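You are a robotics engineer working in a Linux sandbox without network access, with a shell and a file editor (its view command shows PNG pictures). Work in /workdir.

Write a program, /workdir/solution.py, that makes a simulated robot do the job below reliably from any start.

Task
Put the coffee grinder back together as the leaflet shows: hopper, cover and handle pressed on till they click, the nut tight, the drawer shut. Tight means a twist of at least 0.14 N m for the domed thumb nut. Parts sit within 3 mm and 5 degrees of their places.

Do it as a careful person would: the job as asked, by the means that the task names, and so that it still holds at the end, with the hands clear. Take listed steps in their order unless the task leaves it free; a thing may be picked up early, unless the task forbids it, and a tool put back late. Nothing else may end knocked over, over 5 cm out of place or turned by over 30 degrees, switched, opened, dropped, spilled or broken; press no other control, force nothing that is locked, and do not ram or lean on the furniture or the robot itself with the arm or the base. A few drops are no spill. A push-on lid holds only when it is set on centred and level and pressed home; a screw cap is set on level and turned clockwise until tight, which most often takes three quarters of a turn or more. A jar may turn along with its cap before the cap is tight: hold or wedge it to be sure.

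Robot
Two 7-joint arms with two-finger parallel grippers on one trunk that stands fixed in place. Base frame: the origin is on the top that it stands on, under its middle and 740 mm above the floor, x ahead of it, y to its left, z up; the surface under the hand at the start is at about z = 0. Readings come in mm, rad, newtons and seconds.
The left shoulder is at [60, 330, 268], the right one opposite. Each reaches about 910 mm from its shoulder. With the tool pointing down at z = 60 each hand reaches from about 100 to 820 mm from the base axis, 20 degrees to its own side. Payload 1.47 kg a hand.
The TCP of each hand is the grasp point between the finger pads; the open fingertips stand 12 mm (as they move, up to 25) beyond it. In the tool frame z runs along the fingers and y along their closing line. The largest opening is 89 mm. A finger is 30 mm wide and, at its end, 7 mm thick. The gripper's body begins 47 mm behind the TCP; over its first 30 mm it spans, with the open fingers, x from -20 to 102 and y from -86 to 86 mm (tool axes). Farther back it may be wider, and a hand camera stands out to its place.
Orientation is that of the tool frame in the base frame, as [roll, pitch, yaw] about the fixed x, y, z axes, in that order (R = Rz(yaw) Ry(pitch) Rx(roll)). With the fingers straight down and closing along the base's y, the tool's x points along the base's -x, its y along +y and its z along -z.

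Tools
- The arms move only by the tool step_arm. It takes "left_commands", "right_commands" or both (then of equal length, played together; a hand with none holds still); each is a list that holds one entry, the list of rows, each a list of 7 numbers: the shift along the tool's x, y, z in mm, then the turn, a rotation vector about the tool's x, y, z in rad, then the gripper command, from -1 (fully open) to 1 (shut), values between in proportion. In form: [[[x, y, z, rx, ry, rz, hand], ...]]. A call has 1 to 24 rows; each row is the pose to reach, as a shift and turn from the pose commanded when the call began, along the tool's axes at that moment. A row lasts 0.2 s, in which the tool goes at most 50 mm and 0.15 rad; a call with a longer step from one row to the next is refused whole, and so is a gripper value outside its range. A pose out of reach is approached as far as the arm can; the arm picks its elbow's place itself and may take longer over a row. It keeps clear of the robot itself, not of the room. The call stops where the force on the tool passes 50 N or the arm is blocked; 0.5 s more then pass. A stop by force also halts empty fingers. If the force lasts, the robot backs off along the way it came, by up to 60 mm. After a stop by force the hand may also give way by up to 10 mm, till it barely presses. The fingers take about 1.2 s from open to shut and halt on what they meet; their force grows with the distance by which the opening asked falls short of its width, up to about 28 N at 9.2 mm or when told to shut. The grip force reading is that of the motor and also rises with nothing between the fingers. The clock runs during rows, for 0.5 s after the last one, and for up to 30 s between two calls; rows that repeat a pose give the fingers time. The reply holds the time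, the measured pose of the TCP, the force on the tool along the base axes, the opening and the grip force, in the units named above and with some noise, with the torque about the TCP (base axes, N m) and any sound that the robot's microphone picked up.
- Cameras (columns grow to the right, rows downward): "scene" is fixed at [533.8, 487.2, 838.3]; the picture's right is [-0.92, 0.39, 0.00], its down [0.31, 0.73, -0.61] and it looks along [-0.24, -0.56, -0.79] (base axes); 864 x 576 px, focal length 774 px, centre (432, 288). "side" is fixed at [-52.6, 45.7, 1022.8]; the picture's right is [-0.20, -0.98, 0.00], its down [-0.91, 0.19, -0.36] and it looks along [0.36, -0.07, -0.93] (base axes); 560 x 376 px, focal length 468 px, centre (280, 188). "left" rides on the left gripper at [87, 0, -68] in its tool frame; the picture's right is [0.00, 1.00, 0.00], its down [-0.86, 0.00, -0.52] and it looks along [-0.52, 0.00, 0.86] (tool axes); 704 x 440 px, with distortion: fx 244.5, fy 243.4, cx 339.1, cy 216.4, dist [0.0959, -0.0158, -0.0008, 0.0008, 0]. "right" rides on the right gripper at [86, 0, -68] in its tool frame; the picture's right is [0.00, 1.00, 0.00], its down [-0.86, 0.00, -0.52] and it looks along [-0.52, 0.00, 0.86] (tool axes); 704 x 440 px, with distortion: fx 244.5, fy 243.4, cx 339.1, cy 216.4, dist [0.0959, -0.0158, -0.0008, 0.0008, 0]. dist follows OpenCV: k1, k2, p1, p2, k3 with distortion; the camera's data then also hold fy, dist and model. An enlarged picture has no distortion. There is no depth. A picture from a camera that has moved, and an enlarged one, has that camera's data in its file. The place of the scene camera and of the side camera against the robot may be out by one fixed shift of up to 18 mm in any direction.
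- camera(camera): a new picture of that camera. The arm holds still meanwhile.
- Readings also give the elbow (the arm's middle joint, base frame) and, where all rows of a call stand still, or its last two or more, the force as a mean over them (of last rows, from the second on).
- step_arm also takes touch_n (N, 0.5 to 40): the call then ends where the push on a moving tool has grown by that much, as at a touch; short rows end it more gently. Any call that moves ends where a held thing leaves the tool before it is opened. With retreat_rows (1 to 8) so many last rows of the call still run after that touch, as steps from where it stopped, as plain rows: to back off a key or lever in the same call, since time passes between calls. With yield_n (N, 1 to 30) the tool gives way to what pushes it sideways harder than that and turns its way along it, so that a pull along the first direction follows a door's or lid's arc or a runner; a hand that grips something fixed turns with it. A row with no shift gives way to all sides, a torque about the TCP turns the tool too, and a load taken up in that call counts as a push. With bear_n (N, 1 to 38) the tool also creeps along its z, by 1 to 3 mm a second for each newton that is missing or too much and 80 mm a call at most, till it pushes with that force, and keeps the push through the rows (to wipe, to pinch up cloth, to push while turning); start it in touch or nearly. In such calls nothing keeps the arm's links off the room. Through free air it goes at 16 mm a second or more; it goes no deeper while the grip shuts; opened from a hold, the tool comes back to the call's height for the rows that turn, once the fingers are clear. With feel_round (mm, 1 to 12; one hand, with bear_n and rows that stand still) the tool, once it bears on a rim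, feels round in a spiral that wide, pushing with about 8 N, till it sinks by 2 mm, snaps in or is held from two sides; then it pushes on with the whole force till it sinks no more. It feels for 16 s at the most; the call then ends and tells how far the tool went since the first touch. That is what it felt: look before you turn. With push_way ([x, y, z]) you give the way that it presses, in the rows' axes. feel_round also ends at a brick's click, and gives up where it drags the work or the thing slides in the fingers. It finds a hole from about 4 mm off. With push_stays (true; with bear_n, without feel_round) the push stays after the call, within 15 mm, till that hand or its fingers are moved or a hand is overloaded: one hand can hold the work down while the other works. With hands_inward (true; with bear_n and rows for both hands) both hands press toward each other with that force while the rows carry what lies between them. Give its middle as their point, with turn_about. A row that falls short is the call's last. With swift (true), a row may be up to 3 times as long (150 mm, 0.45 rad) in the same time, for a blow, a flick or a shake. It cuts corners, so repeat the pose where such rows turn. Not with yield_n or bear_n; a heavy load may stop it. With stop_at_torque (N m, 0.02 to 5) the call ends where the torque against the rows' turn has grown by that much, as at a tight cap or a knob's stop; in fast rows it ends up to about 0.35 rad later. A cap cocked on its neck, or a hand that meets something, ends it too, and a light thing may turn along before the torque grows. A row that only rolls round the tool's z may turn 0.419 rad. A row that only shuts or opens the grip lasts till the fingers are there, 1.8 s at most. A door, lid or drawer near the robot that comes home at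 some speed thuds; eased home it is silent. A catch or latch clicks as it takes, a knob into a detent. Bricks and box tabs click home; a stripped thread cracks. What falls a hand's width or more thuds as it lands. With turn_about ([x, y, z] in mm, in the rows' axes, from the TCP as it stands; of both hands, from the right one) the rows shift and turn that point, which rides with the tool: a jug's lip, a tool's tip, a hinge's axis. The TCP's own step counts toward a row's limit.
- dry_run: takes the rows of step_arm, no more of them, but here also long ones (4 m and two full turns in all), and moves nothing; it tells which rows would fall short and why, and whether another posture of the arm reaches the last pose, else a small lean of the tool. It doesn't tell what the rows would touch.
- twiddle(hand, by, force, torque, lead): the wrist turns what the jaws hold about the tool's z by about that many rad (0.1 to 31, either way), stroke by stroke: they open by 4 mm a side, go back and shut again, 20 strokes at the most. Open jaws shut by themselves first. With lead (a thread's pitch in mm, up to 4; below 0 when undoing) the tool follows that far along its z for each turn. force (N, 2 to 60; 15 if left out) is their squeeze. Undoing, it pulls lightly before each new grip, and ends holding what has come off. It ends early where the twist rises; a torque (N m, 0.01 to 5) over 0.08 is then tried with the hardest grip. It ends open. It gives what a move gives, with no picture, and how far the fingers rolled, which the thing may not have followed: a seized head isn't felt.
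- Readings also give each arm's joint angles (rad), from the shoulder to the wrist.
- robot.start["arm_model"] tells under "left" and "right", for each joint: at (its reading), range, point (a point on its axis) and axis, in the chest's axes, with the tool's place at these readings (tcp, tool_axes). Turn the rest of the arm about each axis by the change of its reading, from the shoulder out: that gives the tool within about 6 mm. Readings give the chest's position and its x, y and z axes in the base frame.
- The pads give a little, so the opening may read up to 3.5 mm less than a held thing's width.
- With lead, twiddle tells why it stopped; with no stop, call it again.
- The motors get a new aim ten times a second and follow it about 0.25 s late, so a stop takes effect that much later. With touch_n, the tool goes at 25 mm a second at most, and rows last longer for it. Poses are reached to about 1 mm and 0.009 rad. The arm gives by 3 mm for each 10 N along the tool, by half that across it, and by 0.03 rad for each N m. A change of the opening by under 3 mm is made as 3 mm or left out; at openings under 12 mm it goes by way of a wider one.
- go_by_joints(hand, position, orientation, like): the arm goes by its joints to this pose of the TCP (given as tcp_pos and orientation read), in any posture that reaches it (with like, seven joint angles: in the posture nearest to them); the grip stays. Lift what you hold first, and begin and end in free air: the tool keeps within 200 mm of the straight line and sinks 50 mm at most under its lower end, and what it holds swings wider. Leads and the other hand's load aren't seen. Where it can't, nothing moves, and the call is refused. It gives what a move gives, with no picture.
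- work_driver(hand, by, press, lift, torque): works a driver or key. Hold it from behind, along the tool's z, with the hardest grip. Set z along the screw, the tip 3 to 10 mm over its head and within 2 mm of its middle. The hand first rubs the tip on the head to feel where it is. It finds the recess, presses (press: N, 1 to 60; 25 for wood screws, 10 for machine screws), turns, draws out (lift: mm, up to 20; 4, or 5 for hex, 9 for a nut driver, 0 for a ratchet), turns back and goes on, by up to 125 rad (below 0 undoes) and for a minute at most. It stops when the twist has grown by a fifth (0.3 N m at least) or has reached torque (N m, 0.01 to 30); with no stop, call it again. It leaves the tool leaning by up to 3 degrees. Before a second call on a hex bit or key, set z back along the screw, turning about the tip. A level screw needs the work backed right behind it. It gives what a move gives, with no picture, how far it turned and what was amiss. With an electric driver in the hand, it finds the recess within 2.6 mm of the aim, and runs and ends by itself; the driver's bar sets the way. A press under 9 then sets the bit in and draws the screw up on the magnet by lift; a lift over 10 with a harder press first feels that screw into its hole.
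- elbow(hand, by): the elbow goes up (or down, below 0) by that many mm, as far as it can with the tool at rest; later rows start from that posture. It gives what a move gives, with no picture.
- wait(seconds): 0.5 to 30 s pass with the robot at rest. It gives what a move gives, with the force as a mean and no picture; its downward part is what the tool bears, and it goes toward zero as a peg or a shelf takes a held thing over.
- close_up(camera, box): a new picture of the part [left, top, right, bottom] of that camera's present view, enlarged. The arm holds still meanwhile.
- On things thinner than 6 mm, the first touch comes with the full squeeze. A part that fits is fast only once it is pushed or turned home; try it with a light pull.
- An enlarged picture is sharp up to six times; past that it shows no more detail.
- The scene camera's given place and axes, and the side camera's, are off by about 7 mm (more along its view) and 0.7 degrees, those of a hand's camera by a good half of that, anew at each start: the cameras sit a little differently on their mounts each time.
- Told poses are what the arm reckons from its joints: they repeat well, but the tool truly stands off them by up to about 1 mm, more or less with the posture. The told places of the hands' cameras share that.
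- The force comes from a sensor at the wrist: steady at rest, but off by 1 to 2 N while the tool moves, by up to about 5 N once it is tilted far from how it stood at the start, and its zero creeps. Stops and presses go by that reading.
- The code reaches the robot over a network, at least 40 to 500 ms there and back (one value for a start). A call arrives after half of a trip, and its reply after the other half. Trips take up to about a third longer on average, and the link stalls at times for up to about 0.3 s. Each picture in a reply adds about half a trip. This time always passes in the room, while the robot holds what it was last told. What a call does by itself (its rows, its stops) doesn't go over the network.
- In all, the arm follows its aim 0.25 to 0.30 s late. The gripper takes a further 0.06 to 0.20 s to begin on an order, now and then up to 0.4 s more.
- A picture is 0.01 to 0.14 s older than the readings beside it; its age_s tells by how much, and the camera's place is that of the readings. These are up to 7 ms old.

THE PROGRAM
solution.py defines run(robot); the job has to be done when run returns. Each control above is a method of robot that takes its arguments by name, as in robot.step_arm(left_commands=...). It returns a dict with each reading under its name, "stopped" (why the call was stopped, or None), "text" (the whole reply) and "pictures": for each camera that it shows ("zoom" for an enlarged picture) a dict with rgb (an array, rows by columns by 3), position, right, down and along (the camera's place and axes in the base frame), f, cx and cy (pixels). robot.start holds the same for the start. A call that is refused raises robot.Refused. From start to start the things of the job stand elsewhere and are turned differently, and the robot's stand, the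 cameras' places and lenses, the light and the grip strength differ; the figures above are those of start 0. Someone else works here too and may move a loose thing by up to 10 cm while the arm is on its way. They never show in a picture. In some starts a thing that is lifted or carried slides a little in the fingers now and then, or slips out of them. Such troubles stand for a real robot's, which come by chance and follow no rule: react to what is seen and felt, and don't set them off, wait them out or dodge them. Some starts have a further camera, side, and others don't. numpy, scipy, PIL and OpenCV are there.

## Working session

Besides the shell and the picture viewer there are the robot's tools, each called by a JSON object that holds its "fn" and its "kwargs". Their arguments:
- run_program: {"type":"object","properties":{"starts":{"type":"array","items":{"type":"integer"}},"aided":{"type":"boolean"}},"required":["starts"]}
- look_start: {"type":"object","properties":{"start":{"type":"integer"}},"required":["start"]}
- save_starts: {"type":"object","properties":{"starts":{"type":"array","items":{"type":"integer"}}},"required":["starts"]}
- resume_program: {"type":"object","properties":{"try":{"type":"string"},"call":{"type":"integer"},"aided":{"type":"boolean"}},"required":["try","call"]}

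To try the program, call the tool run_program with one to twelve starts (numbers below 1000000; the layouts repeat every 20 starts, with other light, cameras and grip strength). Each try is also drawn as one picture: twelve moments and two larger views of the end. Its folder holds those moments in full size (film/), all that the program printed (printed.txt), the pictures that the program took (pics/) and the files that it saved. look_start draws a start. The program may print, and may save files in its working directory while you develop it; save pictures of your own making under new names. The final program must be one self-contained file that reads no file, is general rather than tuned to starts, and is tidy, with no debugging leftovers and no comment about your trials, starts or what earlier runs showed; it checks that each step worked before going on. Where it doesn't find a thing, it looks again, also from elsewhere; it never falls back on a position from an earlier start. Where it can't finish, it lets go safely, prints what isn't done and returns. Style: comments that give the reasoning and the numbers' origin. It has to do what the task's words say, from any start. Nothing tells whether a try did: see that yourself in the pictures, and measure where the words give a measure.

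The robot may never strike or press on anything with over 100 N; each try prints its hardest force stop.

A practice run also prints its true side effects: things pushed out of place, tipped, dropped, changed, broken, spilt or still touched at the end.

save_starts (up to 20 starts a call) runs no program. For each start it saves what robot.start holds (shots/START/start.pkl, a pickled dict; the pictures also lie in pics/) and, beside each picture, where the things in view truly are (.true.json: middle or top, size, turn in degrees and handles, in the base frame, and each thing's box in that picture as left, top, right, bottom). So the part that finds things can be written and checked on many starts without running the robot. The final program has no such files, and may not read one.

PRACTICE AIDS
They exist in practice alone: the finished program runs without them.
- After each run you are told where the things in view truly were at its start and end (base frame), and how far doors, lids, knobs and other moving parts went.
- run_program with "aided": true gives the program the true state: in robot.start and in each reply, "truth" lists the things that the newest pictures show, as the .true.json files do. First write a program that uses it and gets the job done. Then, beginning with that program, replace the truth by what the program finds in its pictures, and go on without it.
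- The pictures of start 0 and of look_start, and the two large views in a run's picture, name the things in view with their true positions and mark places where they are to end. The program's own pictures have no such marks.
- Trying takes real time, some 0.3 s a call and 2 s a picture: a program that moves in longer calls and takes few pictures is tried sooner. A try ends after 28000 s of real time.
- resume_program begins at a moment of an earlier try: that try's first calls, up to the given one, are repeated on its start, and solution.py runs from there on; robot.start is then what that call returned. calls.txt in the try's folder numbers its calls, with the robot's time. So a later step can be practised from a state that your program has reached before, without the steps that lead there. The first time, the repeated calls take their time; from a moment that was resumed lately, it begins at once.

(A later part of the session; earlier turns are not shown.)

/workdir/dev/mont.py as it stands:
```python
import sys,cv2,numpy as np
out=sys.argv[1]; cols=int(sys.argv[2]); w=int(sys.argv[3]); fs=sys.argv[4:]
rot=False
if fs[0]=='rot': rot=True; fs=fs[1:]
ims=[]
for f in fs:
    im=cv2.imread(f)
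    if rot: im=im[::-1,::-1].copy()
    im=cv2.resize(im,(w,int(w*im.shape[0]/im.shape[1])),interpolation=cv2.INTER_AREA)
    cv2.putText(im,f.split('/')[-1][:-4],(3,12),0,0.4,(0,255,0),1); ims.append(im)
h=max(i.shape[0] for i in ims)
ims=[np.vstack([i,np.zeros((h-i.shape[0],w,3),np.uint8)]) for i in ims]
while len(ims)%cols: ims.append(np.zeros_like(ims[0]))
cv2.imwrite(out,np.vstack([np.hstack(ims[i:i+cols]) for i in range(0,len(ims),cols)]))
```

View /workdir/v/a.png

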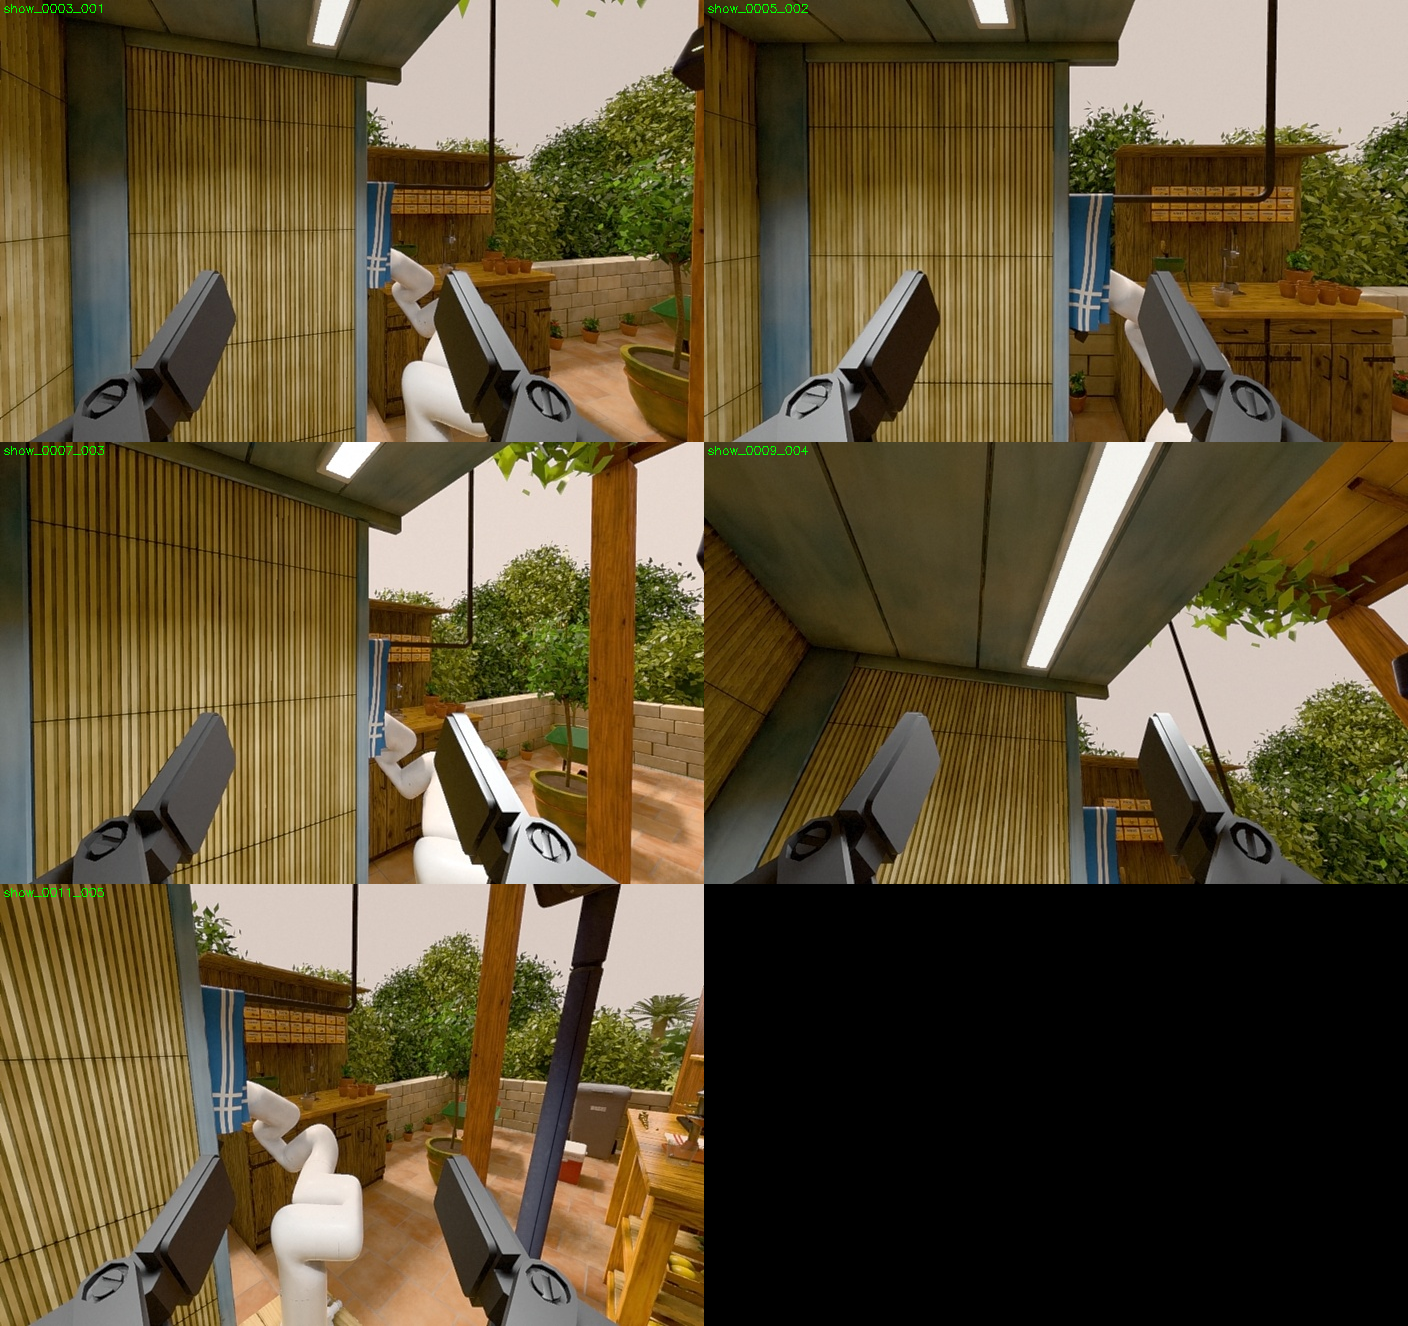

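```bash
cd /workdir; ls; ls dev; wc -l dev/p*.py; cat dev/mk.sh dev/sh.sh; cat dev/p1_geometry.py
```

```text
dev
pics
runs
shots
solution.py
start0
v
005_start15.pkl
006_start12.pkl
base.py
cal0.py
dtail.py
dv.py
e1.py
e10.py
e11.py
e12.py
e13.py
e14.py
e15.py
e16.py
e17.py
e18.py
e2.py
e3.py
e4.py
e5.py
e6.py
e7.py
e8.py
e9.py
ecommon.py
m13.pkl
meas.py
mk.sh
mont.py
p1_geometry.py
p2_parts.py
p3_vision.py
p4_motion.py
p4b_search.py
p5_job.py
sh.sh
t1.py
t10.py
t11.py
t2.py
t3.py
t4.py
t5.py
t6.py
t7.py
t8.py
t9.py
  239 dev/p1_geometry.py
   69 dev/p2_parts.py
  189 dev/p3_vision.py
  325 dev/p4_motion.py
  100 dev/p4b_search.py
  182 dev/p5_job.py
 1104 total
#!/bin/bash
cd /workdir; cat "$@" > solution.py
#!/bin/bash
# montage of the show_ pictures of a run: sh.sh run cols width [glob]
cd /workdir; r=$(ls -d runs/$1* | head -1); rm -f v/a.png; python3 dev/mont.py v/a.png ${2:-3} ${3:-500} $r/show_${4:-}*.jpg
import itertools
import math

import cv2
import numpy as np
from scipy.spatial import cKDTree
from scipy.spatial.transform import Rotation

# ============================================================================
# Poses: 4 x 4 matrices, in mm and rad
# ============================================================================

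X, Y, Z = np.eye(3)


def shift(*v):
    T = np.eye(4)
    T[:3, 3] = v[0] if len(v) == 1 else v
    return T


def turn(vector):
    T = np.eye(4)
    T[:3, :3] = cv2.Rodrigues(np.asarray(vector, float))[0]
    return T


def inv(T):
    out = np.eye(4)
    out[:3, :3] = T[:3, :3].T
    out[:3, 3] = -T[:3, :3].T @ T[:3, 3]
    return out


def apply(T, points):
    return np.asarray(points) @ T[:3, :3].T + T[:3, 3]


def rotvec(T):
    return Rotation.from_matrix(T[:3, :3]).as_rotvec()


def norm(v):
    return np.linalg.norm(v, axis=-1)


def about(point, vector):
    """A turn about an axis through a point."""
    return shift(point) @ turn(vector) @ shift(-np.asarray(point, float))


def swing(a, b):
    """The rotation vector of the shortest turn from direction a to b."""
    axis = np.cross(a, b)
    if norm(axis) < 1e-9:
        return np.zeros(3) if a @ b > 0 else math.pi * np.cross(a, X if abs(a[0]) < 0.9 else Y)
    return axis / norm(axis) * math.atan2(norm(axis), a @ b)


def between(A, B, share):
    T = A @ turn(share * rotvec(inv(A) @ B))
    T[:3, 3] = A[:3, 3] + share * (B[:3, 3] - A[:3, 3])
    return T


def tilt_of(T):
    return math.acos(np.clip(T[2, 2], -1, 1))


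def yaw_of(T):
    return math.atan2(T[1, 0], T[0, 0])


def wrap(angle):
    return (angle + math.pi) % (2 * math.pi) - math.pi


def circle(n):
    a = (np.arange(n) + 0.5) * 2 * math.pi / n
    return np.column_stack([np.cos(a), np.sin(a), np.zeros(n)])


def spaced(a, b, step):
    n = max(1, round(float(norm(np.subtract(b, a))) / step))
    return np.add(a, np.outer((np.arange(n) + 0.5) / n, np.subtract(b, a)))


# ============================================================================
# Shapes: unions of boxes and turned solids
# ============================================================================

class Box:
    def __init__(self, x, y, z):
        self.lo, self.hi = np.sort(np.array([x, y, z], float), axis=1).T

    def distance(self, P):
        """Signed distance, below zero inside."""
        d = np.maximum(self.lo - P, P - self.hi)
        return norm(np.maximum(d, 0)) + np.minimum(d.max(-1), 0)

    def hides(self, P, eye):
        ray = eye - P
        ray = np.where(np.abs(ray) < 1e-9, 1e-9, ray)
        a, b = (self.lo + 0.1 - P) / ray, (self.hi - 0.1 - P) / ray
        return np.maximum(np.minimum(a, b).max(1), 0) < np.minimum(np.maximum(a, b).min(1), 1)

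    def corners(self):
        return np.array(list(itertools.product(*zip(self.lo, self.hi))))

    def surface(self, step):
        axes = [np.linspace(a, b, 2 + int((b - a) / step)) for a, b in zip(self.lo, self.hi)]
        P = np.stack(np.meshgrid(*axes), -1).reshape(-1, 3)
        return P[self.distance(P) > -1e-6]

    def lines(self):
        return [(a, b) for a, b in itertools.combinations(self.corners(), 2) if np.sum(a != b) == 1]


class Lathe:
    """A closed (radius, height) outline, counter-clockwise, turned about the z axis of frame."""

    def __init__(self, outline, frame=np.eye(4)):
        self.a = np.array(outline, float)
        self.b = np.roll(self.a, -1, 0)
        along = self.b - self.a
        self.normal = np.column_stack([along[:, 1], -along[:, 0]]) / norm(along)[:, None]
        self.frame, self.back = frame, inv(frame)

    def distance(self, P):
        P = apply(self.back, P)
        q = np.stack([norm(P[:, :2]), P[:, 2]], -1)[:, None] - self.a
        e = self.b - self.a
        d = norm(q - e * np.clip((q * e).sum(-1) / (e * e).sum(-1), 0, 1)[..., None])
        level = (q[..., 1] >= 0) != (q[..., 1] >= e[:, 1])
        crossed = level & ((e[:, 0] * q[..., 1] - e[:, 1] * q[..., 0]) * e[:, 1] > 0)
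        return d[:, self.a[:, 0] + self.b[:, 0] > 0].min(1) * np.where(crossed.sum(1) % 2, -1, 1)

    def hides(self, P, eye):
        """Whether the ray to the eye crosses one of the cones or flat rings of the surface."""
        P = apply(self.back, P)
        D = apply(self.back, eye) - P
        D /= norm(D)[:, None]
        hidden = np.zeros(len(P), bool)
        with np.errstate(all="ignore"):
            for (r0, z0), (r1, z1) in zip(self.a, self.b):
                if z0 == z1:
                    t = (z0 - P[:, 2]) / D[:, 2]
                    r = norm(P[:, :2] + t[:, None] * D[:, :2])
                    hidden |= (t > 0.3) & ((r - r0) * (r - r1) < 0)
                elif r0 + r1 > 0:
                    k = (r1 - r0) / (z1 - z0)
                    r, dr = r0 + k * (P[:, 2] - z0), k * D[:, 2]
                    a = (D[:, :2] ** 2).sum(1) - dr ** 2
                    b = (P[:, :2] * D[:, :2]).sum(1) - r * dr
                    root = np.sqrt(b * b - a * ((P[:, :2] ** 2).sum(1) - r ** 2))
                    for t in ((-b - root) / a, (-b + root) / a):
                        z = P[:, 2] + t * D[:, 2]
                        hidden |= (t > 0.3) & ((z - z0) * (z - z1) < 0)
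        return hidden

    def rings(self, rows, step):
        """Points round the axis for each (radius, height), their outward directions and rows."""
        out = [circle(max(8, round(2 * math.pi * r / step))) for r, _ in rows]
        row = np.repeat(np.arange(len(rows)), [len(c) for c in out])
        out = np.vstack(out)
        return out * rows[row, :1] + rows[row, 1:] * Z, out, row

    def surface(self, step):
        rows = [self.a] + [spaced(a, b, step) for a, b in zip(self.a, self.b) if a[0] + b[0] > 0]
        return apply(self.frame, self.rings(np.vstack(rows), step)[0])

    def edges(self, eye, step):
        """Creases (bends of over 35 degrees) and the outline as seen from the eye."""
        eye = apply(self.back, eye)
        P, out, row = self.rings(self.a, step)
        faces = [((out * n[:, :1] + n[:, 1:] * Z) * (eye - P)).sum(1) > 0
                 for n in (self.normal[row], self.normal[row - 1])]
        crease = (self.normal[row] * self.normal[row - 1]).sum(1) < 0.82
        keep = (self.a[row, 0] > 0) & ((faces[0] != faces[1]) | (crease & faces[0]))
        points, tangents = [P[keep]], [np.cross(Z, out[keep])]
        for a, b, n in zip(self.a, self.b, self.normal):
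            if n[0] > 0.05 and norm(eye[:2]) > 0:
                c = (n[0] * a[0] - n[1] * (eye[2] - a[1])) / (n[0] * norm(eye[:2]))
                for side in (-1, 1) if abs(c) < 1 else ():
                    angle = math.atan2(eye[1], eye[0]) + side * math.acos(c)
                    way = np.array([math.cos(angle), math.sin(angle), 0])
                    p, q = way * a[0] + a[1] * Z, way * b[0] + b[1] * Z
                    points.append(spaced(p, q, step))
                    tangents.append(np.tile((q - p) / norm(q - p), (len(points[-1]), 1)))
        return apply(self.frame, np.vstack(points)), np.vstack(tangents) @ self.frame[:3, :3].T


class Shape:
    """Solids, and further visible lines (marks: polylines). Edges are sampled every step mm."""

    def __init__(self, solids, step=2.0, marks=()):
        self.solids, self.step = solids, step
        self.lathes = [s for s in solids if isinstance(s, Lathe)]
        points, tangents = [np.zeros((0, 3))], [np.zeros((0, 3))]
        for a, b in [line for s in solids if isinstance(s, Box) for line in s.lines()]:
            P, t = spaced(a, b, step), (b - a) / norm(b - a)
            # A box's edge shows where one or three of the four quarters round it are solid.
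            u, v = np.roll(t, 1), np.roll(t, 2)
            solid = sum((self.distance(P + 0.2 * (i * u + j * v)) < 0).astype(int)
                        for i in (-1, 1) for j in (-1, 1))
            points.append(P[solid % 2 == 1])
            tangents.append(np.tile(t, (len(points[-1]), 1)))
        for mark in marks:
            for a, b in zip(np.array(mark[:-1], float), np.array(mark[1:], float)):
                points.append(spaced(a, b, step))
                tangents.append(np.tile((b - a) / norm(b - a), (len(points[-1]), 1)))
        self.points, self.tangents = np.vstack(points), np.vstack(tangents)
        self.cloud = np.vstack([s.surface(max(step, 2.5)) for s in solids])
        self.middle = (self.cloud.min(0) + self.cloud.max(0)) / 2
        self.radius = norm(self.cloud - self.middle).max()

    def distance(self, P):
        return np.min([s.distance(P) for s in self.solids], 0)

    def hides(self, P, eye):
        return np.any([s.hides(P, eye) for s in self.solids], 0)

    def edges(self, eye):
        """Points and directions of the edges that an eye at this place sees."""
        found = [(self.points, self.tangents)] + [s.edges(eye, self.step) for s in self.lathes]
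        P, T = (np.vstack(part) for part in zip(*found))
        sight = (eye - P) / norm(eye - P)[:, None]
        keep = ~self.hides(P, eye) & (np.abs((sight * T).sum(1)) < 0.94)
        return P[keep], T[keep]


def ring_mark(radius, z, n=40):
    points = circle(n) * radius + z * Z
    return np.vstack([points, points[:1]])


def square_mark(half, z):
    return [(half * i, half * j, z) for i, j in ((1, 1), (-1, 1), (-1, -1), (1, -1), (1, 1))]
```

```bash
cd /workdir; cat dev/p2_parts.py dev/p3_vision.py
```

```text
# ----------------------------------------------------------------------------
# The grinder's parts, measured in enlarged pictures. Each has its origin in
# the middle of its underside, z up as it is built in.
# ----------------------------------------------------------------------------

# The drawer's opening faces -x.
HOUSING = Shape([Box((-62, 62), (-62, 62), (0, 8)), Box((-59, 59), (-59, 59), (85.3, 95)),
                 Box((-52, 52), (36.3, 52), (8, 85.3)), Box((-52, 52), (-52, -36.3), (8, 85.3)),
                 Box((-52, 52), (-36.3, 36.3), (45.1, 85.3)), Box((44, 52), (-36.3, 36.3), (8, 45.1))],
                step=4, marks=[ring_mark(21.2, 95)])
# It slides in along +x; the origin lies under the back of its front panel.
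DRAWER = Shape([Box((0, 93), (-34.5, 34.5), (0, 3.7)), Box((89.3, 93), (-34.5, 34.5), (0, 35)),
                Box((0, 93), (30.8, 34.5), (0, 35)), Box((0, 93), (-34.5, -30.8), (0, 35)),
                Box((-6, 0), (-39.8, 39.8), (0, 38)),
                Lathe([(0, 0), (5, 0), (7.9, 11), (7.9, 14), (5, 17.7), (0, 17.7)],
                      shift(-6, 0, 18.5) @ turn(-math.pi / 2 * Y))], step=3)
RING = Shape([Lathe([(14.7, 0), (19.4, 0), (20.5, 2), (20.5, 22), (26.1, 22), (26.1, 32), (18.6, 32),
                     (14.7, 27.6)])])
SPINDLE = Shape([Lathe([(0, 0), (2.5, 0), (2.5, 8), (8, 8), (13.5, 20), (6, 50), (3.95, 50), (3.95, 128.8),
                        (0, 128.8)]),
                 Box((-2.75, 2.75), (-2.75, 2.75), (128.8, 141)),
                 Lathe([(0, 141), (2.45, 141), (2.45, 151), (1.6, 152.3), (0, 152.3)])], step=1.5)
HOPPER = Shape([Lathe([(28, 0), (30.7, 0), (30.7, 9.5), (39.9, 20.5), (45.4, 33.2), (46.1, 34), (46.1, 43.1),
                       (43, 43.1), (43, 35), (37.2, 21.7), (28, 10.6)])], step=3)
COVER = Shape([Lathe([(4.5, 0), (42.3, 0), (42.3, 5.3), (46.3, 5.3), (41.8, 12), (29.8, 19.5), (13.3, 23.9),
                      (12.1, 37), (4.5, 37)])], step=2.5)
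COLLAR = Shape([Lathe([(4.5, 0), (14.85, 0), (14.85, 8.2), (4.5, 8.2)])], step=1.2)
WASHER = Shape([Lathe([(4.8, 0), (11.05, 0), (11.05, 4), (4.8, 4)])], step=1.2)
# The origin lies under the square hole; the arm runs along +x to the handle's pin.
CRANK_PIN = 76.3
CRANK = Shape([Box((-10.1, 10.1), (-10.1, 10.1), (0, 14.2)), Box((10.1, 84.3), (-6, 6), (0, 7)),
               Lathe([(0, 7), (2.9, 7), (2.9, 22.5), (1.9, 24), (0, 24)], shift(CRANK_PIN, 0, 0))],
              step=1.5, marks=[square_mark(3.13, 14.2), square_mark(3.13, 0)])
NUT = Shape([Lathe([(2.6, 0), (10.8, 0), (10.8, 11.9), (7.9, 18.1), (0, 19), (0, 12), (2.6, 12)])], step=1.2)
HANDLE = Shape([Lathe([(3, 0), (9, 0), (14, 19), (14.5, 25), (11, 32), (0, 34.3), (0, 17), (3, 17)])],
               step=1.5)

# What is fixed to the work board, from the housing's place: the battens round the housing, the
# spindle's holder, and the rests for the crank, the washer and the collar.
FIXTURES = Shape([Box((63.5 * s, 74 * s), (-45, 45), (0, 7)) for s in (1, -1)]
                 + [Box((-45, 45), (63.5 * s, 74 * s), (0, 7)) for s in (1, -1)]
                 + [Lathe([(14.7, 0), (19.5, 0), (19.5, 31), (14.7, 31)], shift(55, -125, 0))]
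                 + [Box((-57, -37), (y - 3.5, y + 3.5), (0, 8)) for y in (-128, -194)]
                 + [Box((-12, 2), (-203, -187), (0, 8)), Box((46, 64), (-204, -186), (0, 6))], step=3)

# ----------------------------------------------------------------------------
# The gripper in its tool frame, from the data sheet and from side views
# ----------------------------------------------------------------------------

WIDEST = 89.0
PALM = [Box((-26, 26), (-52, 52), (-90, -47)), Box((-40, 38), (-53, 53), (-185, -90)),
        Box((-64, -38), (-19, 19), (-119, -78)),                # the box on its back
        Box((68, 104), (-14, 14), (-88, -48)), Box((30, 80), (-8, 8), (-124, -82))]  # camera, strut


def tip_z(gap):
    """How far the fingertips stand beyond the TCP: they ride on links of 55 mm."""
    return math.sqrt(55 ** 2 - (gap / 2 - 8.6) ** 2) - 30


def fingers(gap):
    """Boxes round the two pads, then round their backs and links."""
    y, z = gap / 2, tip_z(gap)
    one = [(15, y, y + 6.5, z - 38, z), (9, y + 6, y + 13, z - 40, z - 7),
           (15, min(y + 2, 18), y + 17, -47, z - 35), (8, y + 10, y + 30, -70, z - 42),
           (8, y + 30, y + 52 - 10 * gap / WIDEST, -80, z - 55)]
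    return [Box((-x, x), (s * y0, s * y1), (z0, z1)) for x, y0, y1, z0, z1 in one for s in (1, -1)]


# ============================================================================
# Pictures, and fitting a shape's edges to them
# ============================================================================

def frame_of(picture):
    u, _, v = np.linalg.svd(np.column_stack([picture[k] for k in ("right", "down", "along")]))
    T = shift(picture["position"])
    T[:3, :3] = u @ v
    return T


class Mount:
    """Where the hand camera sits in the tool frame: as told, and as it truly does."""

    def __init__(self, told):
        self.told, self.true = told, told


def clearness(gx, gy, nx, ny):
    """How clearly (0 to 1) colour gradients show an edge with this normal, and their size along it.
    A gradient of 0.025 a pixel, about that of the bench's wood grain, counts half."""
    across = norm(gx * nx + gy * ny)
    return np.maximum(across - 1.5 * norm(gy * nx - gx * ny), 0) / (across + 0.025), across


class View:
    """An enlarged picture of the hand camera (these have no distortion), aimed at a point."""

    def __init__(self, picture, mount, gap, aim):
        self.rgb, self.mount = picture["rgb"], mount
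        self.focal = np.array([picture["f"], picture.get("fy", picture["f"])])
        self.centre = np.array([picture["cx"], picture["cy"]]) - 0.5
        self.size = np.array(self.rgb.shape[1::-1])
        self.tool = frame_of(picture) @ inv(mount.told)
        self.fingers = [Box(*zip(b.lo - 2, b.hi + 2)) for b in fingers(gap) + PALM[:1]]
        self.slopes = {}
        self.scale = self.pixels_per_mm(aim)

    @property
    def camera(self):
        return self.tool @ self.mount.true

    def project(self, P, camera=None):
        P = apply(inv(self.camera if camera is None else camera), P)
        return P[..., :2] / np.maximum(P[..., 2:], 1) * self.focal + self.centre

    def shows(self, P, others=()):
        """Which points are in the picture and not behind the fingers or other (shape, pose)s."""
        u = self.project(P)
        seen = np.all((u > 2) & (u < self.size - 3), 1)
        eye = self.camera[:3, 3]
        for solid, T in [(box, self.tool) for box in self.fingers] + list(others):
            seen[seen] = ~solid.hides(apply(inv(T), P[seen]), apply(inv(T), eye))
        return seen

    def pixels_per_mm(self, point):
        C = self.camera
        return self.focal[0] / max((point - C[:3, 3]) @ C[:3, 2], 20)

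    def slope(self, level):
        """Colour gradients, halved in size level times. Logarithms make them independent of the
        light; colour counts double against brightness, so that shadows count for less."""
        if level not in self.slopes:
            image = np.log(self.rgb.astype(np.float32) + 20)
            grey = image.mean(2, keepdims=True)
            image = grey + 2 * (image - grey)
            for _ in range(level):
                image = cv2.pyrDown(image)
            image = cv2.GaussianBlur(image, (0, 0), 0.8 if level else 1.1)
            self.slopes[level] = [cv2.Sobel(image, -1, *d, scale=1 / 8) for d in ((1, 0), (0, 1))]
        return self.slopes[level]

    def edge_strength(self, u, normal, offsets, level):
        """How clearly (0 to 1) an edge runs across each normal, at each offset along it."""
        at = ((u[:, None] + normal[:, None] * offsets[:, None]) / 2 ** level).astype(np.float32)
        gx, gy = (cv2.remap(g, at, None, cv2.INTER_LINEAR) for g in self.slope(level))
        return clearness(gx, gy, normal[:, 0, None, None], normal[:, 1, None, None])


class Contour:
    """A shape's visible edge points in some views, with the edges that the pictures show
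    within reach (mm) on either side of them."""

    SAMPLES = 41

    def __init__(self, shape, T, views, reach, others):
        self.reach = reach
        self.offsets = np.linspace(-reach, reach, self.SAMPLES)
        self.pivot = apply(T, shape.middle)
        tables = []
        for view in views:
            C = view.camera
            P, tangent = shape.edges(apply(inv(T), C[:3, 3]))
            P, tangent = apply(T, P), tangent @ T[:3, :3].T
            seen = view.shows(P, others)
            P, tangent = P[seen], tangent[seen]
            if len(P) < 5:
                continue
            u = view.project(P)
            along = view.project(P + 0.1 * tangent) - u
            normal = along[:, ::-1] * [1, -1] / norm(along)[:, None]
            scale = view.pixels_per_mm(self.pivot)
            # How far (mm) each point moves along its normal as it moves along the base's axes,
            # as the part turns about its middle, and as the camera shifts and turns on its mount.
            way = np.column_stack([((view.project(P + 0.1 * a) - u) * normal).sum(1)
                                   for a in (X, Y, Z)]) / (0.1 * scale)
            moves = np.hstack([way, np.cross(P - self.pivot, way),
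                               -way @ C[:3, :3], -np.cross(P - C[:3, 3], way) @ C[:3, :3]])
            level = int(np.clip(math.log2(scale * max(reach / 16, 0.22)) + 0.5, 0, 3))
            tables.append((moves, *view.edge_strength(u, normal, self.offsets * scale, level)))
        self.count = sum(len(t[0]) for t in tables)
        if self.count:
            self.moves, self.strength, self.slope = (np.vstack(t) for t in zip(*tables))

    def peaks(self):
        """The offset and clearness of each sample that is the crest of an edge."""
        a, b, c = self.slope[:, :-2], self.slope[:, 1:-1], self.slope[:, 2:]
        crest = (b > a) & (b >= c)
        between_samples = np.where(crest, (a - c) / np.minimum(2 * (a - 2 * b + c), -1e-9), 0)
        step = self.offsets[1] - self.offsets[0]
        return self.offsets[1:-1] + between_samples * step, self.strength[:, 1:-1] * crest

    def sweep(self, freedom, rng):
        """The best of many random moves, drawn ever closer round the best so far. The columns of
        freedom are the likely moves, one standard deviation each."""
        pick = slice(None, None, self.count // 350 + 1)
        step = self.offsets[1] - self.offsets[0]
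        moves = (self.moves[pick] @ freedom / step).astype(np.float32)
        table = self.strength[pick] - self.strength[pick].mean(1, keepdims=True)
        table[:, [0, -1]] = 0
        rows = np.arange(len(table)) * self.SAMPLES
        best = np.zeros((1, freedom.shape[1]))
        for spread, blur in ((1.0, 2.0), (0.45, 1.3), (0.2, 0.8), (0.08, 0.5)):
            smooth = cv2.GaussianBlur(table, (13, 1), blur).ravel()
            tries = best[rng.integers(len(best), size=2500)]
            tries = np.vstack([best, tries + spread * rng.standard_normal(tries.shape)])
            at = np.clip(tries.astype(np.float32) @ moves.T + self.SAMPLES / 2, 0, self.SAMPLES - 1)
            merit = smooth[at.astype(int) + rows].mean(1) - 0.002 * (tries ** 2).sum(1)
            best = tries[np.argsort(-merit)[:25]]
        return freedom @ best[0]

    def settle(self, freedom, widths):
        """Least squares on the nearest crests; those further off than a width count for little."""
        offsets, clear = self.peaks()
        A, x = self.moves @ freedom, np.zeros(freedom.shape[1])
        for width in widths:
            weight = clear * np.exp(-0.5 * ((offsets - (A @ x)[:, None]) / width) ** 2)
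            total = weight.sum(1)
            aim = (weight * offsets).sum(1) / (total + 1e-9)
            w = total / (total + 0.15)
            x = np.linalg.solve(A.T @ (A * w[:, None]) + 0.3 * np.eye(len(x)), A.T @ (w * aim))
        return freedom @ x

    def support(self, width):
        """The mean clearness of the edges on the contour, less what chance would give."""
        offsets, clear = self.peaks()
        def near(centre):
            return (clear * np.exp(-0.5 * ((offsets - centre) / width) ** 2)).max(1).mean()
        return near(0) - np.mean([near(s * self.reach) for s in (-0.75, -0.55, 0.55, 0.75)])


def freedom_of(shifts=(), turns=(), mount=(0, 0)):
    """Columns of likely moves: shifts and turns of the part (base frame), and of the camera."""
    columns = [np.r_[v, np.zeros(9)] for v in shifts] + [np.r_[0, 0, 0, v, np.zeros(6)] for v in turns]
    columns += [np.eye(12)[6 + i] * mount[i // 3] for i in range(6) if mount[i // 3]]
    return np.array(columns).T


def fit(shape, T, views, freedom, reach, others=(), finest=1.5):
    """Moves the pose T (and the camera's mount, if it is free) till the shape's edges lie on
    those of the pictures. Gives the pose and its support, which is about 0 for a chance fit."""
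    rng = np.random.default_rng(0)
    first = reach
    while True:
        contour = Contour(shape, T, views, reach, others)
        if contour.count < 20:
            return T, 0.0
        if reach > 1.01 * finest:
            move = contour.sweep(freedom * reach / first, rng)
        else:
            move = contour.settle(freedom, reach * np.array([0.4, 0.3, 0.2, 0.15, 0.15]))
        T = shift(move[:3]) @ about(contour.pivot, move[3:6]) @ T
        views[0].mount.true = views[0].mount.true @ shift(move[6:9]) @ turn(move[9:])
        if reach <= 1.01 * finest:
            contour = Contour(shape, T, views, finest, others)
            return T, contour.support(finest / 5) if contour.count >= 20 else 0.0
        reach = max(reach / 2.2, finest)
```

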